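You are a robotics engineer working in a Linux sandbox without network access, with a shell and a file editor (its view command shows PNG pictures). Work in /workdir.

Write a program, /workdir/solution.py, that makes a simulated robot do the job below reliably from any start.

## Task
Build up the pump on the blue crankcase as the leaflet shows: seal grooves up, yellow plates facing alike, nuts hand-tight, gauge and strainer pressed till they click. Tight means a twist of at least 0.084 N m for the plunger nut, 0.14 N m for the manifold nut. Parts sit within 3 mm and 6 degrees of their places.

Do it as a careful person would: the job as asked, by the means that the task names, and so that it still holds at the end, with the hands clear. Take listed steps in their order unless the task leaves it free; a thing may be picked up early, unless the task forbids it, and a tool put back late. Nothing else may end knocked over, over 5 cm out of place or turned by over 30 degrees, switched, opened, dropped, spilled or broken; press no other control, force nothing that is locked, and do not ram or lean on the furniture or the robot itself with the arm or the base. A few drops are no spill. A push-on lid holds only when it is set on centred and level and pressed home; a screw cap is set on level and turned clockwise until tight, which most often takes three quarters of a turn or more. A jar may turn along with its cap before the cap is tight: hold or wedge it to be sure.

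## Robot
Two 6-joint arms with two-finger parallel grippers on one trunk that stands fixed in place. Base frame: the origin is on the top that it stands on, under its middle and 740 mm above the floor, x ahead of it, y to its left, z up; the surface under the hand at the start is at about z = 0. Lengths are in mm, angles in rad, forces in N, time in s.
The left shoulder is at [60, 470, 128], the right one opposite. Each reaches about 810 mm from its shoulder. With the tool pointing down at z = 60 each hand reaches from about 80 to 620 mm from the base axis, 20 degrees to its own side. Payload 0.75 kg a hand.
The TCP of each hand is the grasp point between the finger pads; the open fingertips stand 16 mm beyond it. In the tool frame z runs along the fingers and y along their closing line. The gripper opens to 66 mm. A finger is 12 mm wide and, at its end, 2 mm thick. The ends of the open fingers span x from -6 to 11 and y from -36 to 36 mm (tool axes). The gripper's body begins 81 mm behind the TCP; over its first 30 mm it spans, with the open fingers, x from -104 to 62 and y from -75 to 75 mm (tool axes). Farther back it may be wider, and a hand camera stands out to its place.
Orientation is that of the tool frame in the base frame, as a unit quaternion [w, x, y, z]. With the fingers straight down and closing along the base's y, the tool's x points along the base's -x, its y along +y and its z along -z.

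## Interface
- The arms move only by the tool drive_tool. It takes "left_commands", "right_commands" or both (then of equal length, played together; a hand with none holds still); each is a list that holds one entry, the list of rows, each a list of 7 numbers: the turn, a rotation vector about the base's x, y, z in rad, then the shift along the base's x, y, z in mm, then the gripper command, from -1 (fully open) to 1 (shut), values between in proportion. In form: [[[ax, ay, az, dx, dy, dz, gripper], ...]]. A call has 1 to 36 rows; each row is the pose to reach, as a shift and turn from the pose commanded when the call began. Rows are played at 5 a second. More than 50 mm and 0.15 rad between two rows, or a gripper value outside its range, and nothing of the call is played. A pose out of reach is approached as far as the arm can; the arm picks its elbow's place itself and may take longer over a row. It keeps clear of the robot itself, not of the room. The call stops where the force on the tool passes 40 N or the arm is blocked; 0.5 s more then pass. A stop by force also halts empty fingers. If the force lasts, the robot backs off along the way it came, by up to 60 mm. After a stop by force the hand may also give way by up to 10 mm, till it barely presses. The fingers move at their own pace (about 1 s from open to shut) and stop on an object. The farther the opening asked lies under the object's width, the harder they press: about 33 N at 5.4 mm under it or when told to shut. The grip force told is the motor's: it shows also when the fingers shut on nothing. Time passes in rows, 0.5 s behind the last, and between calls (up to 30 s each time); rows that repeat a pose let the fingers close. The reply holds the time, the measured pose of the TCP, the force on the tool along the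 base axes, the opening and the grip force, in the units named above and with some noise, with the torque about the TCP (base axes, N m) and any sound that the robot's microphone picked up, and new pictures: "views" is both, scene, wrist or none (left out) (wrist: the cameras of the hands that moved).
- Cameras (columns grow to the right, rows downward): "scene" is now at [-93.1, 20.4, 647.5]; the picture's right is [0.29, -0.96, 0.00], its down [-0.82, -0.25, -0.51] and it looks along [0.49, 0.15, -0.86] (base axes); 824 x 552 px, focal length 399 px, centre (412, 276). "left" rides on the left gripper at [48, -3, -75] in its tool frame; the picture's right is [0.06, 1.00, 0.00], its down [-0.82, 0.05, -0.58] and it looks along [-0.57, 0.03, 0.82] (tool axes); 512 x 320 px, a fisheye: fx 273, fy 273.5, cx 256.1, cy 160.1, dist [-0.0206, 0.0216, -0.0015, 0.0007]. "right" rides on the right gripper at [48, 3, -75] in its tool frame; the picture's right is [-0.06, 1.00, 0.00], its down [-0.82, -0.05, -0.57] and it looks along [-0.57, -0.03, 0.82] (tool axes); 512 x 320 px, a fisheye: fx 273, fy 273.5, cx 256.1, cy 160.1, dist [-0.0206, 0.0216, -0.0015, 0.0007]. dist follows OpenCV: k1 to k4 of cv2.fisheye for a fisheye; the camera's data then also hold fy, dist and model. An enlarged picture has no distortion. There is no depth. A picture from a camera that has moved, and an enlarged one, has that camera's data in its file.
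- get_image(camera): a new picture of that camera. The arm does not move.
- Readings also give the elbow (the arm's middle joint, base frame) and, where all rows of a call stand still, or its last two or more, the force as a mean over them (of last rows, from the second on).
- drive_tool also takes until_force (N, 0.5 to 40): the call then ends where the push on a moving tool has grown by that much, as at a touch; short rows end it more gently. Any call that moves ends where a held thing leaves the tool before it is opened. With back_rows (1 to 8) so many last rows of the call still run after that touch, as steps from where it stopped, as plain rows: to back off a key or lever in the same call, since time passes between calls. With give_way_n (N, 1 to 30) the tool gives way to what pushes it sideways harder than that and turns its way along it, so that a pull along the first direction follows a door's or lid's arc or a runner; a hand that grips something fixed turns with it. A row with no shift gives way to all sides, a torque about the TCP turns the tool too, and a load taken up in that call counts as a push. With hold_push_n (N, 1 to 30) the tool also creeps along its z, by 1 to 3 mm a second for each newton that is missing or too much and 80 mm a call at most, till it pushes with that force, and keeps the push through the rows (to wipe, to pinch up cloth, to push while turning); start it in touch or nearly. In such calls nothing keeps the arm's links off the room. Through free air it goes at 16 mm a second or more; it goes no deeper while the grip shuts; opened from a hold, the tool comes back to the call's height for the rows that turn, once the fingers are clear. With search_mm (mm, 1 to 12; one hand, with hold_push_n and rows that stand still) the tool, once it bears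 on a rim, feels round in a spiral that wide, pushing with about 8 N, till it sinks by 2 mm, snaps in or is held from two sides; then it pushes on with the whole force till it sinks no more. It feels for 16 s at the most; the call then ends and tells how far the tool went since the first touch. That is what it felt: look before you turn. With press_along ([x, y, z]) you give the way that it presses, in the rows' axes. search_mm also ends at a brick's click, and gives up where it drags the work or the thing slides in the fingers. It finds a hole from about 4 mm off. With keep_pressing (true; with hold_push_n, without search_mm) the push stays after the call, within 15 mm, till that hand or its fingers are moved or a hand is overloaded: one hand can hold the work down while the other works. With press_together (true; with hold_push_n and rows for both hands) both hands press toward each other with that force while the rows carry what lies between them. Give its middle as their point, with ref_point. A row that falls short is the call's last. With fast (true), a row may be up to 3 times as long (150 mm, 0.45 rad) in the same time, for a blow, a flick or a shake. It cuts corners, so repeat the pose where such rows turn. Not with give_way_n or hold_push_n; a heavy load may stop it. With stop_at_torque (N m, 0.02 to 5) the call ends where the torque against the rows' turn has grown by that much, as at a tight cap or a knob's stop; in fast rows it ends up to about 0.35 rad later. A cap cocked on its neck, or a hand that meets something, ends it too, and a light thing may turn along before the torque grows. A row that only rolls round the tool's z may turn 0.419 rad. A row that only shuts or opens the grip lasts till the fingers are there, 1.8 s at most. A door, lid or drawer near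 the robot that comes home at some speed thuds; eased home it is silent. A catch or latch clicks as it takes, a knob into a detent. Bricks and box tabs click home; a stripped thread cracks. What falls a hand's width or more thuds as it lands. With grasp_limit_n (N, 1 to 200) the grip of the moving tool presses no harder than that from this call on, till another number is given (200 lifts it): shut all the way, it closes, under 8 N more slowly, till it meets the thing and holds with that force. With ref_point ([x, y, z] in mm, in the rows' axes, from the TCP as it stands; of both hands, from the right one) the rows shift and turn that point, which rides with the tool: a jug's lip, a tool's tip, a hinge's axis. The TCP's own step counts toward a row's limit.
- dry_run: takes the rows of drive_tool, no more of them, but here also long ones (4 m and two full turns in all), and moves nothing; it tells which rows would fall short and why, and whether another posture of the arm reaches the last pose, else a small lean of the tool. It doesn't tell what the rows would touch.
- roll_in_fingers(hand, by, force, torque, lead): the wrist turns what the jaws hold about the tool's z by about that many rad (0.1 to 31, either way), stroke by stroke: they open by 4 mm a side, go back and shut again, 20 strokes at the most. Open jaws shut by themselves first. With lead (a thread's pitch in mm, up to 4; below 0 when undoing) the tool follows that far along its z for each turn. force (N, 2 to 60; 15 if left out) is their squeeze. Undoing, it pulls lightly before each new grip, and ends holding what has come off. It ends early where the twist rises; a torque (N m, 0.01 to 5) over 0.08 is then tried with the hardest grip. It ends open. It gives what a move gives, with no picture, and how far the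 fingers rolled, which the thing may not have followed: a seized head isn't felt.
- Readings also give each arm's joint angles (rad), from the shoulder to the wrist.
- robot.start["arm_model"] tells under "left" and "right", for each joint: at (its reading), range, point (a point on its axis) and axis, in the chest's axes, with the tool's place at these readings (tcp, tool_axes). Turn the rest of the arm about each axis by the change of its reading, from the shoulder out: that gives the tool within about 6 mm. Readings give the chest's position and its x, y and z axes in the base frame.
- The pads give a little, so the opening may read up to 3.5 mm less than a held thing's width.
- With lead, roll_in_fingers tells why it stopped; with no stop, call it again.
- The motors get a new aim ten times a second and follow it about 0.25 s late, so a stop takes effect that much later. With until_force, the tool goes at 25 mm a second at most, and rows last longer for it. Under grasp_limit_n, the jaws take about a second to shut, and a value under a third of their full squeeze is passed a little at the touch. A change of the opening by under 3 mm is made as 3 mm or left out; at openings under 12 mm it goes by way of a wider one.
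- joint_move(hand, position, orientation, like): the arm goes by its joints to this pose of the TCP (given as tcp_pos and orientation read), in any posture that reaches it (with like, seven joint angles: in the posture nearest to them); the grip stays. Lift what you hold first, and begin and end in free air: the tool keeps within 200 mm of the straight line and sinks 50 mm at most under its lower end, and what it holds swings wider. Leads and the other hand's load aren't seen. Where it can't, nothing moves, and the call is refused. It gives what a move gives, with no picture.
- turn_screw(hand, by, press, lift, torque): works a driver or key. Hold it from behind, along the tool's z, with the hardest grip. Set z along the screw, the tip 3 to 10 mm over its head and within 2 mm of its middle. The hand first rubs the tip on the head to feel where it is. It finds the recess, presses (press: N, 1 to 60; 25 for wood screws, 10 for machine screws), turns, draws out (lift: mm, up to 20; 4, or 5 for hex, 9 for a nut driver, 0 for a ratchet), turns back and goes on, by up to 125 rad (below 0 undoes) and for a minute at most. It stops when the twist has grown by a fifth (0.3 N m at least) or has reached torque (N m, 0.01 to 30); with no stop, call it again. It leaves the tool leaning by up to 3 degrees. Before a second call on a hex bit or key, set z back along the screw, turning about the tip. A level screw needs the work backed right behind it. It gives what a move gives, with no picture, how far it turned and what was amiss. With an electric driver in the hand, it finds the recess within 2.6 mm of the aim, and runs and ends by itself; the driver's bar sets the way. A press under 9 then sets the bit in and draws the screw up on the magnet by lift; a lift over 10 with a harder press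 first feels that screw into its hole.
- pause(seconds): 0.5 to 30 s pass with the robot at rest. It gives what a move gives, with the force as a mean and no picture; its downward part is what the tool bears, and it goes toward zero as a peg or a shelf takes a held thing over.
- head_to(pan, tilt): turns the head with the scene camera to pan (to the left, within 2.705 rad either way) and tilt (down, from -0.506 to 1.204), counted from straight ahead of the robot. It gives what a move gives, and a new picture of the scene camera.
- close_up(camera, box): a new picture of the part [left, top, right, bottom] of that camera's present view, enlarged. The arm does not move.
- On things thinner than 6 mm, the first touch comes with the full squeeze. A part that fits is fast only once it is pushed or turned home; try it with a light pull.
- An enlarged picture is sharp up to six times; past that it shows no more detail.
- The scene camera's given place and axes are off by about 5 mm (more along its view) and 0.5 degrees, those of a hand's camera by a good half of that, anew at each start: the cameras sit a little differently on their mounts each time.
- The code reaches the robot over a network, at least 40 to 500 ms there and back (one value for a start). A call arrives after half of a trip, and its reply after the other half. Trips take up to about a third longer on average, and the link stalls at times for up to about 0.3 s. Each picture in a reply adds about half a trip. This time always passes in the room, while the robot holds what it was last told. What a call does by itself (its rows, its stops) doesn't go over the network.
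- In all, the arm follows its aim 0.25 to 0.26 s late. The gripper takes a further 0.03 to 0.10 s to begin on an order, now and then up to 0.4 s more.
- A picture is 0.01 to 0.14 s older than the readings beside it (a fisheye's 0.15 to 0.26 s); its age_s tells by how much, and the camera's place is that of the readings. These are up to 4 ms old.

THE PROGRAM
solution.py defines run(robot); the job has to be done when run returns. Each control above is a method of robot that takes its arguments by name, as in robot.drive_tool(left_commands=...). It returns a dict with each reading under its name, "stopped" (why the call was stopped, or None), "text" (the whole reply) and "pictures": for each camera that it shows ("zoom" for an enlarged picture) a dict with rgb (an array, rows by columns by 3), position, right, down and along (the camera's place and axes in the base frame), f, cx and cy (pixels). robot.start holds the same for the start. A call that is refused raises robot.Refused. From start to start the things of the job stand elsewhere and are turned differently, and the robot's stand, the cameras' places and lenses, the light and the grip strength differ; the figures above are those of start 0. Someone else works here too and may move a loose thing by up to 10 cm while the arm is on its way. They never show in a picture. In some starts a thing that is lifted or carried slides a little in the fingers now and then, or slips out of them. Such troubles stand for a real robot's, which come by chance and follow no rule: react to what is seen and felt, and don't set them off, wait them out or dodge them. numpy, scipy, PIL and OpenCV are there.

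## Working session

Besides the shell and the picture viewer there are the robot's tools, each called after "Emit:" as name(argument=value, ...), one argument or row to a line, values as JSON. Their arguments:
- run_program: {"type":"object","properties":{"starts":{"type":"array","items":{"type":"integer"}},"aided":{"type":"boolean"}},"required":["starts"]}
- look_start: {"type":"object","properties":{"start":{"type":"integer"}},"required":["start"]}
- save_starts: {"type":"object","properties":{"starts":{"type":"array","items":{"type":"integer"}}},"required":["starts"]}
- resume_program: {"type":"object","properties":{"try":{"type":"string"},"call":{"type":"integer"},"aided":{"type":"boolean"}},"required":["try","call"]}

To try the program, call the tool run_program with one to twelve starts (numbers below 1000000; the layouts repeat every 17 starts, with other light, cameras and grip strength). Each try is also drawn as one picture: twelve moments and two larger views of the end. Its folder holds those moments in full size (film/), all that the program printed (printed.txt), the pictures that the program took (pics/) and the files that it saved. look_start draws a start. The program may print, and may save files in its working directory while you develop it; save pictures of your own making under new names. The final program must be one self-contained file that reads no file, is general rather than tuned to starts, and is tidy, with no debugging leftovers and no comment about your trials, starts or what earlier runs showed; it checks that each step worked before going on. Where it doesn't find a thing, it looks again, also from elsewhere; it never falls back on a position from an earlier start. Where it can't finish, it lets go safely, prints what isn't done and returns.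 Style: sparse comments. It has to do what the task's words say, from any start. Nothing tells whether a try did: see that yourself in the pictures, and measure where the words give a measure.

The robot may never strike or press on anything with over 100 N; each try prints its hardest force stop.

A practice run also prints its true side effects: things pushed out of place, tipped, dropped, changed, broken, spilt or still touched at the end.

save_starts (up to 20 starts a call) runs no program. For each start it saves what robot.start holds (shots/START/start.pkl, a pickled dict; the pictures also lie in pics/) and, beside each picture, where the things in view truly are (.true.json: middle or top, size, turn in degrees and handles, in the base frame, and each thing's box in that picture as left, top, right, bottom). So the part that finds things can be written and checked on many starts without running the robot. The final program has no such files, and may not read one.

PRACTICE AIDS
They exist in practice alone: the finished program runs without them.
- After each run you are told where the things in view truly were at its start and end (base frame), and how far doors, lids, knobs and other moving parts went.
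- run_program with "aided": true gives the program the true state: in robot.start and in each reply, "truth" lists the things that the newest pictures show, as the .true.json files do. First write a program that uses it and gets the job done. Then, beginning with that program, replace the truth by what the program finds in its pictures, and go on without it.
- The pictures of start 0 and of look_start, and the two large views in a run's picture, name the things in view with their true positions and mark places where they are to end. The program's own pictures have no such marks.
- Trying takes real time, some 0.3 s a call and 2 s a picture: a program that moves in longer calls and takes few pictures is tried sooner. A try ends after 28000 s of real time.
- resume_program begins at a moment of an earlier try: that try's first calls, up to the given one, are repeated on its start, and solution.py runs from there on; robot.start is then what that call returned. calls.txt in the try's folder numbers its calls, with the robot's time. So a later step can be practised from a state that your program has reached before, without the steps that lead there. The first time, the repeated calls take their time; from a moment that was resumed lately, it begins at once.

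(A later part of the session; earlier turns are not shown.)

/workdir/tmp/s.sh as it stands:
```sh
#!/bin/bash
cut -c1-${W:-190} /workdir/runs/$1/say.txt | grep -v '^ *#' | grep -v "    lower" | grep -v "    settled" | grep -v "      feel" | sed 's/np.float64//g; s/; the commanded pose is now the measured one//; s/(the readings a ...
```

Emit:
run_program(
  starts=[19,36,53,70,22,23,39,40,46,47,48,49],
  aided=true,
)

```text
start 19: the program ran to its end; ended at 357 s after 167 calls; force stops 0; side effects: none; picture: runs/036_start19/film.png
truly, at the start (base frame, mm): oil seal middle [203.0, 36.0, 4.0], turned 7.0 degrees; ceramic plunger middle [114.0, -59.0, 15.0], turned 96.0 degrees; seal housing middle [151.0, -126.0, 6.0], turned -88.0 degrees; water seal middle [277.0, -189.0, 5.0], turned -149.0 degrees; oil seal middle [267.0, 273.0, 4.0], turned 65.0 degrees; ceramic plunger middle [433.0, 71.0, 15.0], turned 120.0 degrees; seal housing middle [217.0, -167.0, 6.0], turned 124.0 degrees; water seal middle [382.0, 66.0, 5.0], turned -155.0 degrees; oil seal middle [234.0, 168.0, 4.0], turned -17.0 degrees; ceramic plunger middle [407.0, 1.0, 15.0], turned -152.0 degrees; seal housing middle [77.0, -347.0, 6.0], turned -24.0 degrees; water seal middle [291.0, -268.0, 5.0], turned -123.0 degrees; pump manifold middle [432.0, -282.0, 26.0], turned -67.0 degrees; plunger nut middle [172.0, 189.0, 6.0], turned 160.0 degrees; plunger nut middle [475.0, 271.0, 6.0], turned -8.0 degrees; plunger nut middle [153.0, 77.0, 6.0], turned 161.0 degrees
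truly, at the end (base frame, mm): oil seal middle [203.0, 36.0, 4.0], turned 7.0 degrees; ceramic plunger middle [114.0, -59.0, 15.0], turned 96.0 degrees; seal housing middle [275.0, -43.0, 88.0], turned 0.0 degrees; water seal middle [277.0, -189.0, 5.0], turned -149.0 degrees; oil seal middle [267.0, 273.0, 4.0], turned 65.0 degrees; ceramic plunger middle [433.0, 71.0, 15.0], turned 120.0 degrees; seal housing middle [275.0, 1.0, 88.0], turned 48.0 degrees; water seal middle [382.0, 66.0, 5.0], turned -155.0 degrees; oil seal middle [234.0, 168.0, 4.0], turned -17.0 degrees; ceramic plunger middle [407.0, 1.0, 15.0], turned -152.0 degrees; seal housing middle [275.0, 41.0, 88.0], turned -179.0 degrees; water seal middle [291.0, -268.0, 5.0], turned -123.0 degrees; pump manifold middle [432.0, -282.0, 26.0], turned -67.0 degrees; plunger nut middle [172.0, 189.0, 6.0], turned 160.0 degrees; plunger nut middle [475.0, 271.0, 6.0], turned -8.0 degrees; plunger nut middle [153.0, 77.0, 6.0], turned 161.0 degrees
seal housing placed 86; seal housing placed 53; seal housing placed 65;

start 36: the program ran to its end; ended at 710 s after 431 calls; force stops 0; side effects: none; picture: runs/036_start36/film.png
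truly, at the start (base frame, mm): oil seal middle [203.0, 36.0, 4.0], turned 7.0 degrees; ceramic plunger middle [114.0, -59.0, 15.0], turned 96.0 degrees; seal housing middle [151.0, -126.0, 6.0], turned -88.0 degrees; water seal middle [277.0, -189.0, 5.0], turned -149.0 degrees; oil seal middle [267.0, 273.0, 4.0], turned 65.0 degrees; ceramic plunger middle [433.0, 71.0, 15.0], turned 121.0 degrees; seal housing middle [217.0, -166.0, 6.0], turned 124.0 degrees; water seal middle [382.0, 66.0, 5.0], turned -155.0 degrees; oil seal middle [234.0, 168.0, 4.0], turned -17.0 degrees; ceramic plunger middle [407.0, 1.0, 15.0], turned -152.0 degrees; seal housing middle [78.0, -347.0, 6.0], turned -24.0 degrees; water seal middle [291.0, -268.0, 5.0], turned -123.0 degrees; pump manifold middle [432.0, -282.0, 26.0], turned -67.0 degrees; plunger nut middle [172.0, 189.0, 6.0], turned 160.0 degrees; plunger nut middle [475.0, 271.0, 6.0], turned -8.0 degrees; plunger nut middle [153.0, 77.0, 6.0], turned 161.0 degrees
truly, at the end (base frame, mm): oil seal middle [203.0, 36.0, 4.0], turned 7.0 degrees; ceramic plunger middle [114.0, -59.0, 15.0], turned 96.0 degrees; seal housing middle [276.0, -42.0, 88.0], turned -105.0 degrees; water seal middle [277.0, -189.0, 5.0], turned -149.0 degrees; oil seal middle [267.0, 273.0, 4.0], turned 65.0 degrees; ceramic plunger middle [433.0, 71.0, 15.0], turned 121.0 degrees; seal housing middle [274.0, 0.0, 88.0], turned -135.0 degrees; water seal middle [382.0, 66.0, 5.0], turned -155.0 degrees; oil seal middle [234.0, 168.0, 4.0], turned -17.0 degrees; ceramic plunger middle [407.0, 1.0, 15.0], turned -152.0 degrees; seal housing middle [275.0, 44.0, 88.0], turned 179.0 degrees; water seal middle [291.0, -268.0, 5.0], turned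 -123.0 degrees; pump manifold middle [432.0, -282.0, 26.0], turned -67.0 degrees; plunger nut middle [172.0, 189.0, 6.0], turned 160.0 degrees; plunger nut middle [475.0, 271.0, 6.0], turned -8.0 degrees; plunger nut middle [153.0, 77.0, 6.0], turned 161.0 degrees
seal housing placed 423; seal housing placed 61; seal housing placed 81;

start 53: the program ran to its end; ended at 434 s after 213 calls; force stops 0; side effects: none; picture: runs/036_start53/film.png
truly, at the start (base frame, mm): oil seal middle [203.0, 36.0, 4.0], turned 7.0 degrees; ceramic plunger middle [114.0, -59.0, 15.0], turned 96.0 degrees; seal housing middle [151.0, -126.0, 6.0], turned -88.0 degrees; water seal middle [277.0, -189.0, 5.0], turned -149.0 degrees; oil seal middle [267.0, 273.0, 4.0], turned 65.0 degrees; ceramic plunger middle [433.0, 71.0, 15.0], turned 120.0 degrees; seal housing middle [217.0, -167.0, 6.0], turned 124.0 degrees; water seal middle [382.0, 66.0, 5.0], turned -155.0 degrees; oil seal middle [234.0, 168.0, 4.0], turned -17.0 degrees; ceramic plunger middle [407.0, 1.0, 15.0], turned -152.0 degrees; seal housing middle [77.0, -347.0, 6.0], turned -24.0 degrees; water seal middle [291.0, -268.0, 5.0], turned -123.0 degrees; pump manifold middle [432.0, -282.0, 26.0], turned -67.0 degrees; plunger nut middle [172.0, 189.0, 6.0], turned 160.0 degrees; plunger nut middle [153.0, 77.0, 6.0], turned 161.0 degrees; manifold nut middle [138.0, -294.0, 10.0], turned 174.0 degrees
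truly, at the end (base frame, mm): oil seal middle [203.0, 36.0, 4.0], turned 7.0 degrees; ceramic plunger middle [114.0, -59.0, 15.0], turned 96.0 degrees; seal housing middle [276.0, 0.0, 88.0], turned 6.0 degrees; water seal middle [277.0, -189.0, 5.0], turned -149.0 degrees; oil seal middle [267.0, 273.0, 4.0], turned 65.0 degrees; ceramic plunger middle [433.0, 71.0, 15.0], turned 120.0 degrees; seal housing middle [276.0, -42.0, 88.0], turned -147.0 degrees; water seal middle [382.0, 66.0, 5.0], turned -155.0 degrees; oil seal middle [234.0, 168.0, 4.0], turned -17.0 degrees; ceramic plunger middle [407.0, 1.0, 15.0], turned -152.0 degrees; seal housing middle [275.0, 42.0, 88.0], turned -13.0 degrees; water seal middle [291.0, -268.0, 5.0], turned -123.0 degrees; pump manifold middle [432.0, -282.0, 26.0], turned -67.0 degrees; plunger nut middle [172.0, 189.0, 6.0], turned 160.0 degrees; plunger nut middle [475.0, 271.0, 6.0], turned -8.0 degrees; plunger nut middle [153.0, 77.0, 6.0], turned 161.0 degrees
seal housing placed 65; seal housing placed 65; seal housing placed 161;

start 70: the program ran to its end; ended at 460 s after 209 calls; force stops 0; side effects: none; picture: runs/036_start70/film.png
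truly, at the start (base frame, mm): oil seal middle [203.0, 36.0, 4.0], turned 7.0 degrees; ceramic plunger middle [114.0, -59.0, 15.0], turned 96.0 degrees; seal housing middle [151.0, -126.0, 6.0], turned -88.0 degrees; water seal middle [277.0, -189.0, 5.0], turned -149.0 degrees; oil seal middle [267.0, 273.0, 4.0], turned 65.0 degrees; ceramic plunger middle [433.0, 71.0, 15.0], turned 121.0 degrees; seal housing middle [217.0, -166.0, 6.0], turned 124.0 degrees; water seal middle [382.0, 66.0, 5.0], turned -155.0 degrees; oil seal middle [234.0, 168.0, 4.0], turned -17.0 degrees; ceramic plunger middle [407.0, 1.0, 15.0], turned -152.0 degrees; seal housing middle [78.0, -347.0, 6.0], turned -24.0 degrees; water seal middle [291.0, -268.0, 5.0], turned -123.0 degrees; pump manifold middle [432.0, -282.0, 26.0], turned -67.0 degrees; plunger nut middle [172.0, 189.0, 6.0], turned 160.0 degrees; plunger nut middle [475.0, 271.0, 6.0], turned -8.0 degrees; plunger nut middle [153.0, 77.0, 6.0], turned 161.0 degrees
truly, at the end (base frame, mm): oil seal middle [203.0, 36.0, 4.0], turned 7.0 degrees; ceramic plunger middle [114.0, -59.0, 15.0], turned 96.0 degrees; seal housing middle [276.0, 1.0, 88.0], turned -144.0 degrees; water seal middle [277.0, -189.0, 5.0], turned -149.0 degrees; oil seal middle [267.0, 273.0, 4.0], turned 65.0 degrees; ceramic plunger middle [433.0, 71.0, 15.0], turned 121.0 degrees; seal housing middle [276.0, -42.0, 88.0], turned -160.0 degrees; water seal middle [382.0, 66.0, 5.0], turned -155.0 degrees; oil seal middle [234.0, 168.0, 4.0], turned -17.0 degrees; ceramic plunger middle [407.0, 1.0, 15.0], turned -152.0 degrees; seal housing middle [275.0, 44.0, 88.0], turned 162.0 degrees; water seal middle [291.0, -268.0, 5.0], turned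 -123.0 degrees; pump manifold middle [432.0, -282.0, 26.0], turned -67.0 degrees; plunger nut middle [172.0, 189.0, 6.0], turned 160.0 degrees; plunger nut middle [475.0, 271.0, 6.0], turned -8.0 degrees; plunger nut middle [153.0, 77.0, 6.0], turned 161.0 degrees
seal housing placed 70; seal housing placed 82; seal housing placed 151;

start 22: the program ran to its end; ended at 367 s after 173 calls; force stops 0; side effects: none; picture: runs/036_start22/film.png
truly, at the start (base frame, mm): oil seal middle [367.0, 98.0, 4.0], turned -175.0 degrees; ceramic plunger middle [451.0, 162.0, 15.0], turned 20.0 degrees; seal housing middle [335.0, 29.0, 6.0], turned -8.0 degrees; water seal middle [394.0, 187.0, 5.0], turned 69.0 degrees; oil seal middle [155.0, 140.0, 4.0], turned 78.0 degrees; ceramic plunger middle [286.0, 550.0, 15.0], turned 53.0 degrees; seal housing middle [346.0, 231.0, 6.0], turned 179.0 degrees; water seal middle [337.0, 140.0, 5.0], turned 10.0 degrees; oil seal middle [142.0, 255.0, 4.0], turned 10.0 degrees; ceramic plunger middle [411.0, 318.0, 15.0], turned -42.0 degrees; seal housing middle [283.0, 54.0, 6.0], turned 69.0 degrees; water seal middle [408.0, 20.0, 5.0], turned 157.0 degrees; pump manifold middle [50.0, 157.0, 26.0], turned 85.0 degrees; plunger nut middle [469.0, 402.0, 6.0], turned 41.0 degrees; plunger nut middle [460.0, 320.0, 6.0], turned 88.0 degrees; plunger nut middle [231.0, 424.0, 6.0], turned 138.0 degrees
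truly, at the end (base frame, mm): oil seal middle [367.0, 98.0, 4.0], turned -175.0 degrees; ceramic plunger middle [451.0, 162.0, 15.0], turned 20.0 degrees; seal housing middle [335.0, 29.0, 6.0], turned -8.0 degrees; water seal middle [394.0, 187.0, 5.0], turned 69.0 degrees; oil seal middle [155.0, 140.0, 4.0], turned 78.0 degrees; ceramic plunger middle [286.0, 550.0, 15.0], turned 53.0 degrees; seal housing middle [346.0, 231.0, 6.0], turned 179.0 degrees; water seal middle [337.0, 140.0, 5.0], turned 10.0 degrees; oil seal middle [142.0, 255.0, 4.0], turned 10.0 degrees; ceramic plunger middle [411.0, 318.0, 15.0], turned -42.0 degrees; seal housing middle [283.0, 54.0, 6.0], turned 69.0 degrees; water seal middle [408.0, 20.0, 5.0], turned 157.0 degrees; pump manifold middle [275.0, 250.0, 108.0], turned -90.0 degrees; plunger nut middle [469.0, 402.0, 6.0], turned 41.0 degrees; plunger nut middle [460.0, 320.0, 6.0], turned 88.0 degrees; plunger nut middle [231.0, 424.0, 6.0], turned 138.0 degrees
pump manifold placed 67; strainer placed 119; gauge placed 44;

start 23: the program ran to its end; ended at 338 s after 158 calls; force stops 0; side effects: none; picture: runs/036_start23/film.png
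truly, at the start (base frame, mm): oil seal middle [375.0, 350.0, 4.0], turned 84.0 degrees; ceramic plunger middle [211.0, 243.0, 15.0], turned 105.0 degrees; seal housing middle [166.0, -105.0, 6.0], turned -27.0 degrees; water seal middle [270.0, -233.0, 5.0], turned 11.0 degrees; oil seal middle [155.0, 30.0, 4.0], turned -70.0 degrees; ceramic plunger middle [408.0, 22.0, 15.0], turned 84.0 degrees; seal housing middle [185.0, -234.0, 6.0], turned -33.0 degrees; water seal middle [172.0, -55.0, 5.0], turned -73.0 degrees; oil seal middle [315.0, 126.0, 4.0], turned -29.0 degrees; ceramic plunger middle [575.0, 240.0, 15.0], turned 124.0 degrees; seal housing middle [205.0, -336.0, 6.0], turned 179.0 degrees; water seal middle [364.0, -4.0, 5.0], turned -108.0 degrees; pump manifold middle [336.0, -345.0, 26.0], turned 14.0 degrees; plunger nut middle [340.0, -75.0, 6.0], turned -14.0 degrees; plunger nut middle [173.0, 106.0, 6.0], turned 141.0 degrees; plunger nut middle [365.0, 120.0, 6.0], turned -101.0 degrees
truly, at the end (base frame, mm): oil seal middle [375.0, 350.0, 4.0], turned 84.0 degrees; ceramic plunger middle [211.0, 243.0, 15.0], turned 105.0 degrees; seal housing middle [166.0, -105.0, 6.0], turned -27.0 degrees; water seal middle [270.0, -233.0, 5.0], turned 11.0 degrees; oil seal middle [155.0, 30.0, 4.0], turned -70.0 degrees; ceramic plunger middle [408.0, 22.0, 15.0], turned 84.0 degrees; seal housing middle [185.0, -234.0, 6.0], turned -33.0 degrees; water seal middle [172.0, -55.0, 5.0], turned -73.0 degrees; oil seal middle [315.0, 126.0, 4.0], turned -29.0 degrees; ceramic plunger middle [575.0, 240.0, 15.0], turned 124.0 degrees; seal housing middle [205.0, -336.0, 6.0], turned 179.0 degrees; water seal middle [364.0, -4.0, 5.0], turned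 -108.0 degrees; pump manifold middle [275.0, -51.0, 108.0], turned -90.0 degrees; plunger nut middle [340.0, -75.0, 6.0], turned -14.0 degrees; plunger nut middle [173.0, 106.0, 6.0], turned 141.0 degrees; plunger nut middle [365.0, 120.0, 6.0], turned -101.0 degrees
pump manifold placed 54; strainer placed 73; gauge placed 49;

start 39: the program ran to its end; ended at 421 s after 181 calls; force stops 0; side effects: none; picture: runs/036_start39/film.png
truly, at the start (base frame, mm): oil seal middle [367.0, 98.0, 4.0], turned -175.0 degrees; ceramic plunger middle [451.0, 162.0, 15.0], turned 20.0 degrees; seal housing middle [335.0, 29.0, 6.0], turned -8.0 degrees; water seal middle [394.0, 187.0, 5.0], turned 69.0 degrees; oil seal middle [155.0, 140.0, 4.0], turned 78.0 degrees; ceramic plunger middle [286.0, 550.0, 15.0], turned 53.0 degrees; seal housing middle [346.0, 231.0, 6.0], turned 179.0 degrees; water seal middle [337.0, 140.0, 5.0], turned 10.0 degrees; oil seal middle [142.0, 255.0, 4.0], turned 10.0 degrees; ceramic plunger middle [411.0, 318.0, 15.0], turned -42.0 degrees; seal housing middle [283.0, 54.0, 6.0], turned 69.0 degrees; water seal middle [408.0, 20.0, 5.0], turned 157.0 degrees; pump manifold middle [50.0, 157.0, 26.0], turned 85.0 degrees; plunger nut middle [469.0, 402.0, 6.0], turned 41.0 degrees; plunger nut middle [460.0, 320.0, 6.0], turned 88.0 degrees; plunger nut middle [231.0, 424.0, 6.0], turned 138.0 degrees
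truly, at the end (base frame, mm): oil seal middle [367.0, 98.0, 4.0], turned -175.0 degrees; ceramic plunger middle [451.0, 162.0, 15.0], turned 20.0 degrees; seal housing middle [335.0, 29.0, 6.0], turned -8.0 degrees; water seal middle [394.0, 187.0, 5.0], turned 69.0 degrees; oil seal middle [155.0, 140.0, 4.0], turned 78.0 degrees; ceramic plunger middle [286.0, 550.0, 15.0], turned 53.0 degrees; seal housing middle [346.0, 231.0, 6.0], turned 179.0 degrees; water seal middle [337.0, 140.0, 5.0], turned 10.0 degrees; oil seal middle [142.0, 255.0, 4.0], turned 10.0 degrees; ceramic plunger middle [411.0, 318.0, 15.0], turned -42.0 degrees; seal housing middle [283.0, 54.0, 6.0], turned 69.0 degrees; water seal middle [408.0, 20.0, 5.0], turned 157.0 degrees; pump manifold middle [274.0, 250.0, 108.0], turned -90.0 degrees; plunger nut middle [469.0, 402.0, 6.0], turned 41.0 degrees; plunger nut middle [460.0, 320.0, 6.0], turned 88.0 degrees; plunger nut middle [231.0, 424.0, 6.0], turned 138.0 degrees
pump manifold placed 95; strainer placed 136; gauge placed 46;

start 40: the program ran to its end; ended at 459 s after 212 calls; force stops 0; side effects: none; picture: runs/036_start40/film.png
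truly, at the start (base frame, mm): oil seal middle [375.0, 350.0, 4.0], turned 84.0 degrees; ceramic plunger middle [211.0, 243.0, 15.0], turned 105.0 degrees; seal housing middle [166.0, -105.0, 6.0], turned -27.0 degrees; water seal middle [270.0, -232.0, 5.0], turned 11.0 degrees; oil seal middle [155.0, 30.0, 4.0], turned -70.0 degrees; ceramic plunger middle [408.0, 22.0, 15.0], turned 84.0 degrees; seal housing middle [185.0, -234.0, 6.0], turned -33.0 degrees; water seal middle [172.0, -55.0, 5.0], turned -73.0 degrees; oil seal middle [315.0, 127.0, 4.0], turned -29.0 degrees; ceramic plunger middle [574.0, 240.0, 15.0], turned 124.0 degrees; seal housing middle [205.0, -336.0, 6.0], turned 179.0 degrees; water seal middle [364.0, -4.0, 5.0], turned -108.0 degrees; pump manifold middle [336.0, -344.0, 26.0], turned 14.0 degrees; plunger nut middle [340.0, -75.0, 6.0], turned -14.0 degrees; plunger nut middle [173.0, 106.0, 6.0], turned 141.0 degrees; plunger nut middle [365.0, 120.0, 6.0], turned -101.0 degrees
truly, at the end (base frame, mm): oil seal middle [375.0, 350.0, 4.0], turned 84.0 degrees; ceramic plunger middle [211.0, 243.0, 15.0], turned 105.0 degrees; seal housing middle [166.0, -105.0, 6.0], turned -27.0 degrees; water seal middle [270.0, -232.0, 5.0], turned 11.0 degrees; oil seal middle [155.0, 30.0, 4.0], turned -70.0 degrees; ceramic plunger middle [408.0, 22.0, 15.0], turned 84.0 degrees; seal housing middle [185.0, -234.0, 6.0], turned -33.0 degrees; water seal middle [172.0, -55.0, 5.0], turned -73.0 degrees; oil seal middle [315.0, 127.0, 4.0], turned -29.0 degrees; ceramic plunger middle [574.0, 240.0, 15.0], turned 124.0 degrees; seal housing middle [205.0, -336.0, 6.0], turned 179.0 degrees; water seal middle [364.0, -4.0, 5.0], turned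 -108.0 degrees; pump manifold middle [275.0, -51.0, 108.0], turned -90.0 degrees; plunger nut middle [340.0, -75.0, 6.0], turned -14.0 degrees; plunger nut middle [173.0, 106.0, 6.0], turned 141.0 degrees; plunger nut middle [365.0, 120.0, 6.0], turned -101.0 degrees
pump manifold placed 128; strainer placed 84; gauge placed 66;

start 46: the program ran to its end; ended at 1540 s after 665 calls; force stops 0; side effects: none; picture: runs/036_start46/film.png
truly, at the start (base frame, mm): oil seal middle [52.0, 63.0, 4.0], turned 179.0 degrees; ceramic plunger middle [340.0, 306.0, 15.0], turned -173.0 degrees; seal housing middle [265.0, -130.0, 6.0], turned 19.0 degrees; water seal middle [357.0, 72.0, 5.0], turned 5.0 degrees; oil seal middle [66.0, 251.0, 4.0], turned -139.0 degrees; ceramic plunger middle [146.0, 139.0, 15.0], turned 44.0 degrees; seal housing middle [96.0, 49.0, 6.0], turned 172.0 degrees; water seal middle [152.0, -29.0, 5.0], turned 81.0 degrees; oil seal middle [383.0, 395.0, 4.0], turned 37.0 degrees; ceramic plunger middle [443.0, 59.0, 15.0], turned -77.0 degrees; seal housing middle [386.0, 4.0, 6.0], turned -107.0 degrees; water seal middle [440.0, -12.0, 5.0], turned -179.0 degrees; pump manifold middle [379.0, -208.0, 26.0], turned 68.0 degrees; plunger nut middle [359.0, 198.0, 6.0], turned 92.0 degrees; plunger nut middle [415.0, 134.0, 6.0], turned -144.0 degrees; plunger nut middle [494.0, 107.0, 6.0], turned -168.0 degrees
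truly, at the end (base frame, mm): oil seal middle [275.0, 50.0, 77.0], turned -71.0 degrees; ceramic plunger middle [340.0, 306.0, 15.0], turned -173.0 degrees; seal housing middle [275.0, 50.0, 88.0], turned 162.0 degrees; water seal middle [275.0, 50.0, 99.0], turned 36.0 degrees; oil seal middle [66.0, 251.0, 4.0], turned -139.0 degrees; ceramic plunger middle [146.0, 139.0, 15.0], turned 44.0 degrees; seal housing middle [96.0, 49.0, 6.0], turned 172.0 degrees; water seal middle [152.0, -29.0, 5.0], turned 81.0 degrees; oil seal middle [383.0, 395.0, 4.0], turned 37.0 degrees; seal housing middle [386.0, 4.0, 6.0], turned -107.0 degrees; water seal middle [519.0, 69.0, 12.0], turned 119.0 degrees; pump manifold middle [275.0, 49.0, 108.0], turned -90.0 degrees; plunger nut middle [361.0, 196.0, 6.0], turned 100.0 degrees; plunger nut middle [416.0, 133.0, 6.0], turned -145.0 degrees; plunger nut middle [494.0, 107.0, 6.0], turned -168.0 degrees; manifold nut middle [154.0, -123.0, 10.0], turned 148.0 degrees
oil seal placed 128; ceramic plunger placed 83; plunger nut brought 69; seal housing placed 186; water seal placed 155; pump manifold placed 101; strainer placed 204; gauge FAILED 314; manifold nut brought 138;

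start 47: the program ran to its end; ended at 1261 s after 557 calls; force stops 0; side effects: none; picture: runs/036_start47/film.png
truly, at the start (base frame, mm): oil seal middle [403.0, 109.0, 4.0], turned -145.0 degrees; ceramic plunger middle [71.0, 62.0, 15.0], turned -64.0 degrees; seal housing middle [430.0, -119.0, 6.0], turned 95.0 degrees; water seal middle [95.0, -38.0, 5.0], turned -93.0 degrees; oil seal middle [133.0, 15.0, 4.0], turned -66.0 degrees; ceramic plunger middle [469.0, 271.0, 15.0], turned 143.0 degrees; seal housing middle [309.0, -136.0, 6.0], turned 100.0 degrees; water seal middle [365.0, -84.0, 5.0], turned -48.0 degrees; oil seal middle [470.0, 318.0, 4.0], turned 85.0 degrees; ceramic plunger middle [203.0, 317.0, 15.0], turned 119.0 degrees; seal housing middle [61.0, -89.0, 6.0], turned -81.0 degrees; water seal middle [416.0, -57.0, 5.0], turned -122.0 degrees; pump manifold middle [420.0, -245.0, 26.0], turned -24.0 degrees; plunger nut middle [369.0, -9.0, 6.0], turned -88.0 degrees; plunger nut middle [464.0, 88.0, 6.0], turned -150.0 degrees; plunger nut middle [344.0, 204.0, 6.0], turned -49.0 degrees
truly, at the end (base frame, mm): oil seal middle [403.0, 109.0, 4.0], turned -145.0 degrees; ceramic plunger middle [71.0, 62.0, 15.0], turned -64.0 degrees; seal housing middle [430.0, -119.0, 6.0], turned 95.0 degrees; water seal middle [213.0, 19.0, 12.0], turned -10.0 degrees; oil seal middle [-10.0, 87.0, 4.0], turned -44.0 degrees; ceramic plunger middle [469.0, 271.0, 15.0], turned 143.0 degrees; seal housing middle [275.0, 91.0, 88.0], turned 60.0 degrees; water seal middle [274.0, 94.0, 99.0], turned -45.0 degrees; oil seal middle [470.0, 318.0, 4.0], turned 85.0 degrees; ceramic plunger middle [135.0, 385.0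, 8.0], turned -58.0 degrees; seal housing middle [61.0, -89.0, 6.0], turned -81.0 degrees; water seal middle [416.0, -57.0, 5.0], turned -122.0 degrees; pump manifold middle [274.0, 50.0, 108.0], turned -90.0 degrees; plunger nut middle [369.0, -9.0, 6.0], turned -88.0 degrees; plunger nut middle [464.0, 88.0, 6.0], turned -150.0 degrees; plunger nut middle [340.0, 194.0, 6.0], turned -54.0 degrees
oil seal FAILED 174; ceramic plunger FAILED 60; plunger nut brought 80; seal housing placed 138; water seal placed 121; pump manifold placed 61; strainer FAILED 189; gauge placed 106; manifold nut brought 164;

start 48: the program ran to its end; ended at 2113 s after 938 calls; force stops 4, the hardest at 40 N; side effects: tp stud nut0 is still touched; picture: runs/036_start48/film.png
truly, at the start (base frame, mm): oil seal middle [273.0, 218.0, 4.0], turned 16.0 degrees; ceramic plunger middle [349.0, 57.0, 15.0], turned 139.0 degrees; seal housing middle [348.0, -208.0, 6.0], turned -135.0 degrees; water seal middle [276.0, -263.0, 5.0], turned 120.0 degrees; oil seal middle [220.0, 294.0, 4.0], turned -128.0 degrees; ceramic plunger middle [273.0, 276.0, 15.0], turned -119.0 degrees; seal housing middle [221.0, -113.0, 6.0], turned 109.0 degrees; water seal middle [141.0, -157.0, 5.0], turned 24.0 degrees; oil seal middle [337.0, 299.0, 4.0], turned -80.0 degrees; ceramic plunger middle [146.0, 233.0, 15.0], turned -10.0 degrees; seal housing middle [404.0, -236.0, 6.0], turned -163.0 degrees; water seal middle [210.0, -329.0, 5.0], turned 53.0 degrees; pump manifold middle [403.0, -64.0, 26.0], turned 98.0 degrees; plunger nut middle [139.0, 116.0, 6.0], turned 141.0 degrees; plunger nut middle [350.0, 177.0, 6.0], turned 5.0 degrees; plunger nut middle [113.0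, 53.0, 6.0], turned -155.0 degrees
truly, at the end (base frame, mm): oil seal middle [255.0, 229.0, 4.0], turned 75.0 degrees; ceramic plunger middle [324.0, 36.0, 23.0], turned 154.0 degrees; seal housing middle [275.0, 8.0, 88.0], turned -64.0 degrees; water seal middle [199.0, -121.0, 11.0], turned -176.0 degrees; oil seal middle [220.0, 294.0, 4.0], turned -128.0 degrees; ceramic plunger middle [273.0, 276.0, 15.0], turned -119.0 degrees; seal housing middle [221.0, -113.0, 6.0], turned 109.0 degrees; water seal middle [144.0, -156.0, 5.0], turned 12.0 degrees; oil seal middle [275.0, 8.0, 77.0], turned -164.0 degrees; ceramic plunger middle [275.0, 8.0, 98.0], turned 58.0 degrees; seal housing middle [369.0, -97.0, 6.0], turned -117.0 degrees; pump manifold middle [274.0, 50.0, 108.0], turned -90.0 degrees; plunger nut middle [139.0, 116.0, 6.0], turned 143.0 degrees; plunger nut middle [342.0, 138.0, 6.0], turned 17.0 degrees; plunger nut middle [113.0, 53.0, 6.0], turned -155.0 degrees; manifold nut middle [277.0, -21.0, 190.0], turned 106.0 degrees
oil seal placed 187; ceramic plunger placed 464; plunger nut brought 119; seal housing placed 173; water seal placed 411; pump manifold placed 181; strainer placed 129; gauge placed 216; manifold nut brought 79; OCK GUARD;

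start 49: the program ran to its end; ended at 1395 s after 646 calls; force stops 0; side effects: none; picture: runs/036_start49/film.png
truly, at the start (base frame, mm): oil seal middle [361.0, -16.0, 4.0], turned 75.0 degrees; ceramic plunger middle [374.0, 408.0, 15.0], turned -68.0 degrees; seal housing middle [46.0, 75.0, 6.0], turned -12.0 degrees; water seal middle [238.0, -135.0, 5.0], turned -69.0 degrees; oil seal middle [162.0, 353.0, 4.0], turned 85.0 degrees; ceramic plunger middle [112.0, 106.0, 15.0], turned -45.0 degrees; seal housing middle [135.0, -8.0, 6.0], turned 2.0 degrees; water seal middle [106.0, -177.0, 5.0], turned -76.0 degrees; oil seal middle [363.0, 216.0, 4.0], turned 26.0 degrees; ceramic plunger middle [103.0, 236.0, 15.0], turned 58.0 degrees; seal housing middle [148.0, -121.0, 6.0], turned -24.0 degrees; water seal middle [347.0, -137.0, 5.0], turned -148.0 degrees; pump manifold middle [413.0, -246.0, 26.0], turned 94.0 degrees; plunger nut middle [217.0, 258.0, 6.0], turned 101.0 degrees; plunger nut middle [367.0, 259.0, 6.0], turned -41.0 degrees; plunger nut middle [311.0, 219.0, 6.0], turned 88.0 degrees
truly, at the end (base frame, mm): oil seal middle [361.0, -16.0, 4.0], turned 75.0 degrees; ceramic plunger middle [275.0, 50.0, 98.0], turned -4.0 degrees; seal housing middle [46.0, 75.0, 6.0], turned -12.0 degrees; water seal middle [238.0, -135.0, 5.0], turned -69.0 degrees; oil seal middle [162.0, 353.0, 4.0], turned 85.0 degrees; ceramic plunger middle [112.0, 106.0, 15.0], turned -45.0 degrees; seal housing middle [275.0, 50.0, 88.0], turned -61.0 degrees; water seal middle [106.0, -177.0, 5.0], turned -76.0 degrees; oil seal middle [275.0, 50.0, 77.0], turned -136.0 degrees; ceramic plunger middle [103.0, 236.0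, 15.0], turned 58.0 degrees; seal housing middle [148.0, -121.0, 6.0], turned -24.0 degrees; water seal middle [275.0, 50.0, 99.0], turned -63.0 degrees; pump manifold middle [274.0, 49.0, 108.0], turned -90.0 degrees; plunger nut middle [219.0, 253.0, 6.0], turned 102.0 degrees; plunger nut middle [367.0, 259.0, 6.0], turned -41.0 degrees; plunger nut middle [311.0, 219.0, 6.0], turned 88.0 degrees
oil seal placed 274; ceramic plunger placed 116; plunger nut brought 76; seal housing placed 181; water seal placed 116; pump manifold placed 96; strainer placed 183; manifold nut brought 148;
```

```bash
cd /workdir; for s in 19 36 53 70 22 23 39 40; do echo "== $s"; grep -h "^calibrated\|^TROUBLE\|^DONE\|heard" runs/036_start$s/say.txt | cut -c1-130; done
```

```text
== 19
calibrated left 8 [-15.03  -1.74  -1.1 ] 75.9
calibrated right 8 [-4.5  -0.85 -0.43] 134.3
DONE seal housing -42.0 high -0.058 t 227.2 [wall 218 cpu 22]
DONE seal housing 0.0 high 0.187 t 280.3 [wall 267 cpu 25]
TROUBLE there is no room to grip the seal housing 295.6 [wall 287 cpu 30]
DONE seal housing 42.0 high 0.053 t 345.4 [wall 345 cpu 33]
== 36
calibrated left 8 [-7.43  6.87 -1.15] 72.6
calibrated right 8 [-6.55  7.69  0.07] 128.8
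TROUBLE the seal housing does not go home 294.1 [wall 292 cpu 28]
TROUBLE the seal housing does not go home 451.6 [wall 419 cpu 35]
DONE seal housing -42.0 high 0.095 t 558.4 [wall 503 cpu 39]
DONE seal housing 0.0 high 0.028 t 619.0 [wall 555 cpu 42]
TROUBLE there is no room to grip the seal housing 628.0 [wall 562 cpu 44]
TROUBLE there is no room to grip the seal housing 636.5 [wall 570 cpu 46]
DONE seal housing 42.0 high -3.226 t 699.8 [wall 614 cpu 50]
== 53
calibrated left 8 [-15.48  -1.62  -1.33] 75.2
calibrated right 8 [-6.87 -3.4   0.1 ] 130.7
DONE seal housing -42.0 high 0.329 t 201.8 [wall 222 cpu 25]
DONE seal housing 0.0 high 0.236 t 266.4 [wall 290 cpu 28]
TROUBLE there is no room to grip the seal housing 276.0 [wall 300 cpu 30]
TROUBLE the seal housing is not where it was 342.9 [wall 369 cpu 40]
DONE seal housing 42.0 high 0.614 t 427.1 [wall 422 cpu 44]
== 70
calibrated left 8 [-10.81   0.46  -1.02] 82.8
calibrated right 8 [ 3.57  0.85 -0.69] 142.5
DONE seal housing -42.0 high 0.348 t 218.8 [wall 227 cpu 24]
DONE seal housing 0.0 high -0.186 t 301.3 [wall 306 cpu 28]
TROUBLE there is no room to grip the seal housing 317.0 [wall 325 cpu 32]
DONE seal housing 42.0 high -3.309 t 452.2 [wall 421 cpu 40]
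== 22
calibrated left 8 [-5.07 -1.59  0.09] 58.4
calibrated right 8 [-15.69  -1.89  -0.07] 112.4
DONE pump manifold 0 high 1.286 t 197.3 [wall 215 cpu 21]
  TEXT 136 drive_tool ['heard: snap']
DONE strainer 21 high -0.172 t 316.5 [wall 397 cpu 58]
  TEXT 167 drive_tool ['heard: snap']
DONE gauge -21 high 0.649 t 360.4 [wall 443 cpu 63]
== 23
calibrated left 8 [-6.96  1.8   1.83] 71.3
calibrated right 8 [-14.93   2.16   0.28] 124.3
DONE pump manifold 0 high 0.385 t 209.2 [wall 249 cpu 26]
  TEXT 120 drive_tool ['heard: snap']
DONE strainer 21 high 0.161 t 282.1 [wall 347 cpu 38]
  TEXT 152 drive_tool ['heard: snap']
DONE gauge -21 high -0.017 t 331.5 [wall 405 cpu 43]
== 39
calibrated left 8 [ 3.87 -4.16 -0.03] 63.0
calibrated right 8 [-8.75 -4.09 -0.17] 118.6
TROUBLE the pump manifold is not where it was 148.5 [wall 136 cpu 18]
DONE pump manifold 0 high 0.651 t 232.0 [wall 235 cpu 22]
  TEXT 148 drive_tool ['heard: snap']
DONE strainer 21 high 1.004 t 367.5 [wall 422 cpu 60]
  TEXT 175 drive_tool ['heard: snap']
DONE gauge -21 high 0.734 t 413.9 [wall 477 cpu 64]
== 40
calibrated left 8 [3.76 0.97 0.78] 80.0
calibrated right 8 [-0.23  3.2  -0.5 ] 139.9
DONE pump manifold 0 high 0.683 t 301.9 [wall 316 cpu 27]
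  TEXT 168 drive_tool ['heard: snap']
DONE strainer 21 high 0.14 t 385.7 [wall 420 cpu 42]
  TEXT 206 drive_tool ['heard: snap']
DONE gauge -21 high 0.468 t 451.4 [wall 478 cpu 46]
```

```bash
cd /workdir && for s in 46 47 48 49; do echo "== $s"; grep -h "^RESULT" runs/036_start$s/say.txt | cut -c1-260; done
```

```text
== 46
RESULT oil seal placed 128 ['the held thing left the tool']
RESULT ceramic plunger placed 83 ['the held thing left the tool']
RESULT plunger nut brought 69 ['the held thing left the tool']
RESULT seal housing placed 186 ['the held thing left the tool']
RESULT water seal placed 155 ['the held thing left the tool']
RESULT pump manifold placed 101 []
RESULT strainer placed 204 ['the held thing left the tool', 'no room to grip the strainer']
RESULT gauge FAILED 314 ['the held thing left the tool', 'no gauge was found']
RESULT manifold nut brought 138 ['the held thing left the tool', 'pose is now the measured one']
== 47
RESULT oil seal FAILED 174 ['the held thing left the tool', 'he oil seal lies another way', 'he oil seal lies another way', 'no oil seal can be gripped', 'no oil seal can be gripped']
RESULT ceramic plunger FAILED 60 ['the held thing left the tool', 'ramic plunger can be gripped', 'ramic plunger can be gripped']
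RESULT plunger nut brought 80 ['the held thing left the tool']
RESULT seal housing placed 138 [' housing is not where it was', 'the held thing left the tool']
RESULT water seal placed 121 ['the held thing left the tool']
RESULT pump manifold placed 61 []
RESULT strainer FAILED 189 ['the held thing left the tool', 'no strainer was found']
RESULT gauge placed 106 ['the held thing left the tool']
RESULT manifold nut brought 164 ['the held thing left the tool', 'fold nut is not where it was']
== 48
RESULT oil seal placed 187 ['the held thing left the tool']
RESULT ceramic plunger placed 464 ['the held thing left the tool', 'mic plunger lies another way', ' plunger is not where it was', 'c plunger is not in the hand']
RESULT plunger nut brought 119 ['the held thing left the tool']
RESULT seal housing placed 173 ['the held thing left the tool']
RESULT water seal placed 411 ['the held thing left the tool', 'pose is now the measured one', ' water seal does not go home']
RESULT pump manifold placed 181 ['pose is now the measured one', 'pose is now the measured one', 'pose is now the measured one', 'pose is now the measured one']
RESULT strainer placed 129 ['the held thing left the tool']
RESULT gauge placed 216 ['the held thing left the tool']
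RESULT manifold nut brought 79 ['the held thing left the tool']
== 49
RESULT oil seal placed 274 ['the held thing left the tool', 'he oil seal lies another way', 'he oil seal lies another way']
RESULT ceramic plunger placed 116 ['the held thing left the tool']
RESULT plunger nut brought 76 ['the held thing left the tool']
RESULT seal housing placed 181 ['the held thing left the tool', 'eal housing lies another way']
RESULT water seal placed 116 ['the held thing left the tool']
RESULT pump manifold placed 96 []
RESULT strainer placed 183 ['the held thing left the tool']
RESULT manifold nut brought 148 ['the held thing left the tool']
```

```bash
cd /workdir && W=170 tmp/s.sh 036_start36 | sed -n '4,200p' | grep -v "^SURVEY\|cwd" | head -120
```

```text
PLAN seal housing [ 154.21 -119.76    5.97] -> -42.0 right lean 0 merit 17.4 bold 0 t 135.0 [wall 159 cpu 21]
PLAN seal housing [ 154.21 -119.76    5.97] -> -42.0 right lean 0 merit 17.4 bold 0 t 135.0 [wall 160 cpu 22]
  see seal housing [ 153.26 -120.37   -0.87] moved [-0.95 -0.61 -0.84] 0.777
  see seal housing [ 153.4  -120.27   -1.56] moved [ 0.14  0.1  -0.69] 0.851
  shut 27.0 17.2 [-0.06 -0.2   0.14] 155.0
  held [ 4.61 -0.16 18.03] change [-1.56 -0.18  1.14  0.08  0.02  0.  ] 0.963 27.0
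  pump [-0.66  0.03 -0.17  0.09  0.    0.17] 0.945 180.472
  peck (0, 0, 0) -0.185 27.0 180.3
  home 0.731 27.0 198.9
  seated [-0.02  0.77  3.23] 0.51 73.989
  before tamp 2.005 20.1
    press 10 [0.7, 3.5, 21.6] [278.9  -32.12 111.88] 0
  after tamp 2.036 20.1
  seated [ 1.43 -0.31  1.03] 0.307 44.454
  seated [ 1.31 -0.78  5.99] 0.354 51.347
  before tamp 2.058 19.9
    press 16 [3.2, 6.0, 32.9] [278.4  -31.91 111.83] 0
  after tamp 2.012 20.1
  seated [ 1.27 -0.74  6.74] 0.333 47.995
  seated [ 1.22 -0.64  7.04] 0.409 58.955
  before tamp 1.946 19.9
    press 21 [-4.2, -6.7, 35.4] [278.29 -32.65 111.94] 0
  after tamp 2.009 20.1
  seated [ 0.81 -0.12 -1.3 ] 0.23 33.406
  seated [ 1.56 -0.53  4.57] 0.354 51.39
TROUBLE the seal housing does not go home 294.1 [wall 292 cpu 28]
  held [ 1.62 -0.06 21.47] change [-0.53 -1.05 -1.56  0.13 -0.18 -0.  ] 0.927 27.0
  down [ 153.51 -119.02   -1.56] target [ 153.4  -120.27   -1.56]
PLAN seal housing [ 153.53 -119.      4.44] -> -42.0 right lean 0.2 merit 13.6 bold 0 t 318.3 [wall 320 cpu 30]
  see seal housing [ 154.81 -118.2    -1.05] moved [1.3  0.81 0.51] 0.822
  see seal housing [ 154.87 -118.28   -0.73] moved [ 0.05 -0.08  0.31] 0.883
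  shut 26.9 17.8 [-0.35  0.3   0.67] 330.7
  held [ 6.34 -0.12 19.08] change [-1.55 -0.11  0.65  0.35 -0.02  0.  ] 0.991 26.9
  pump [-0.17  0.21 -0.33  0.04 -0.14  0.11] 0.863 204.636
  peck (0, 0, 0) -0.392 26.9 357.1
  home 0.759 26.9 367.8
  seated [0.42 0.25 3.46] 0.566 65.116
  before tamp 2.201 20.1
    press 10 [1.0, 2.0, 15.9] [277.28 -32.08 111.89] 0
  after tamp 2.173 20.1
  seated [0.18 0.59 3.08] 0.558 80.859
  before tamp 2.167 19.9
    press 16 [-0.7, 0.0, 29.9] [277.68 -31.88 111.9 ] 0
  after tamp 2.172 19.9
  seated [ 1.33 -0.37  5.89] 0.379 54.583
  seated [ 1.17 -0.55  7.26] 0.392 56.047
  before tamp 2.187 19.7
    press 21 [-2.1, -3.3, 35.6] [277.78 -32.16 111.91] 0
  after tamp 2.18 19.9
  seated [ 1.13 -0.5   6.97] 0.396 57.066
  seated [ 1.17 -0.56  7.62] 0.411 58.799
TROUBLE the seal housing does not go home 451.6 [wall 419 cpu 35]
  held [ 3.54 -0.05 22.89] change [ 0.67  0.42 -1.58 -0.01 -0.67 -0.  ] 0.902 27.0
  down [ 155.28 -117.16   -0.73] target [ 154.86 -118.29   -0.73]
PLAN seal housing [ 155.27 -117.16    5.27] -> -42.0 left lean 0.4 merit 12.988 bold 0 t 478.5 [wall 440 cpu 36]
  see seal housing [ 155.26 -116.89    0.55] moved [-0.02  0.27  1.28] 0.947
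  see seal housing [ 155.2  -116.99    0.58] moved [-0.05 -0.1   0.04] 0.923
  shut 26.5 17.5 [-0.71  0.35 -0.23] 504.7
  held [ 5.02 -0.05 21.12] change [ 1.34 -0.05  0.24 -0.11 -0.58  0.  ] 0.969 26.5
  pump [-0.94 -0.42 -0.02  0.05  0.19 -0.08] 0.969 148.274
  peck (0, 0, 0) -1.786 26.5 542.8
  home 11.307 26.5 553.4
  seated [ 0.5  -0.34  0.09] 0.944 138.835
DONE seal housing -42.0 high 0.095 t 558.4 [wall 503 cpu 39]
RESULT seal housing placed 423 ['eal housing does not go home', 'eal housing does not go home']
PLAN seal housing [ 220.   -159.94    6.07] -> 0.0 right lean 0 merit 15.093 bold 0 t 558.4 [wall 504 cpu 40]
PLAN seal housing [ 220.   -159.94    6.07] -> 0.0 right lean 0 merit 15.093 bold 0 t 558.4 [wall 505 cpu 40]
  see seal housing [ 218.57 -160.79   -0.55] moved [-1.44 -0.84 -0.62] 0.817
  see seal housing [ 218.58 -160.79   -0.97] moved [ 0.01 -0.01 -0.42] 0.851
  shut 26.5 18.0 [-0.86  1.17  0.49] 581.3
  held [ 4.28 -0.22 18.13] change [-0.41 -0.23  0.78  0.13 -0.3  -0.  ] 0.899 26.5
  pump [-0.34  0.19 -0.02 -0.04  0.   -0.04] 0.916 137.454
  peck (0, 0, 0) 0.46 26.5 605.4
  home 0.764 26.5 613.9
  seated [-0.81  0.56  0.03] 0.909 130.9
DONE seal housing 0.0 high 0.028 t 619.0 [wall 555 cpu 42]
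RESULT seal housing placed 61 []
PLAN seal housing [  80.86 -340.37    5.96] -> 42.0 right lean -0.4 merit -0.041 bold 0 t 619.0 [wall 556 cpu 43]
PLAN seal housing [  80.86 -340.37    5.96] -> 42.0 right lean -0.4 merit -0.041 bold 0 t 619.0 [wall 556 cpu 43]
  see seal housing [  78.08 -340.81   -0.45] moved [-2.78 -0.44 -0.41] 0.901
TROUBLE there is no room to grip the seal housing 628.0 [wall 562 cpu 44]
PLAN seal housing [  78.08 -340.81    5.55] -> [165.   0.   0.] right lean -0.6 merit 5.302 bold 0 t 631.3 [wall 566 cpu 46]
  see seal housing [  78.27 -341.15   -0.95] moved [ 0.19 -0.34 -0.51] 0.877
TROUBLE there is no room to grip the seal housing 636.5 [wall 570 cpu 46]
PLAN seal housing [  78.27 -341.15    5.05] -> 42.0 right lean -0.4 merit -6.413 bold 3 t 639.7 [wall 572 cpu 48]
  see seal housing [  78.08 -340.86   -1.43] moved [-0.19  0.28 -0.47] 0.915
  see seal housing [  78.54 -341.     -1.74] moved [ 0.46 -0.14 -0.32] 0.972
  shut 26.5 17.3 [ 0.19 -0.65 -0.03] 651.6
  held [ 2.29 -0.1  19.51] change [-1.01 -0.1   1.52  0.05  1.52 -0.  ] 0.985 26.5
  pump [ 1.01 -0.44 -0.05  0.24 -0.44 -0.07] 0.919 121.371
  peck (0, 0, 0) -2.751 26.5 679.4
  home 1.268 26.5 694.6
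  seated [-0.12  1.14 -3.23] 0.723 93.977
DONE seal housing 42.0 high -3.226 t 699.8 [wall 614 cpu 50]
RESULT seal housing placed 81 ['oom to grip the seal housing', 'oom to grip the seal housing']
END calls 431 [wall 618 cpu 50]
```

```bash
cd /workdir && cat tmp/v.py; grep -n "^ *#" runs/036_start36/say.txt | head -50 | awk '{printf "%s%s ", $2,$3}'
```

```text
# usage: v.py cols height run:idx,idx,... [run:tag=see/kind=strainer/max]
exec(open('/workdir/dev/off.py').read())
cols,H=int(sys.argv[1]),int(sys.argv[2]); ims=[]
K={k.name:k for k in KINDS}
for a in sys.argv[3:]:
    run,sel=a.split(':'); L=loadlog(run)
    if '=' in sel:
        c=dict(x.split('=') for x in sel.split('/')); n=int(c.pop('n',99)); sk=int(c.pop('skip',0))
        idx=[i for i,l in enumerate(L) if all(v in str(l.get(k)) for k,v in c.items())][sk:sk+n]
    else: idx=[int(x) for x in sel.split(',')]
    for i in idx:
        l=L[i]; v=view_of(l); items=[]
        if 'kind' in l and not os.environ.get('RAW'): items=[(K[l['kind']].shape,l['fit'],(0,0,255))]
        if l['tag']=='pump':
            sh=crankcase_shape()
            for s in l['filled']: sh.join(SEATS[s].kind.shape,(0,SEATS[s].y,SEATS[s].z),edges=s==15)
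            items=[(sh,l['fit'],(0,0,255))]
        if l['tag']=='note': items=[(K[n].shape,p,(0,0,255)) for n,p,m in l['parts']]
        ims.append(draw(v,items,1,'%s #%d %s %.2f'%(run[4:].replace('start','s'),i,l['tag'],l.get('share',0))))
sheet(ims,cols,H)
#9wide #10pump #11pump #12pump #13pump #14pump #15pump #16pump #17pump #18pump #19pump #20pump #21pump #22pump #23pump #24pump #25pump #26wide #27see #28see #29held #30pump #31seated #32seated #33seated #34seated #35seated #36seated #37seated #38held #39see #40see #41held #42pump #43seated #44seated #45seated #46seated #47seated #48seated #49held #50see #51see #52held #53pump #54seated #55see #56see #57held #58pump 
```

```bash
cd /workdir && python tmp/v.py 4 400 036_start36:28,29,31,32,41,43,44,54
```

```text
(no output)
```

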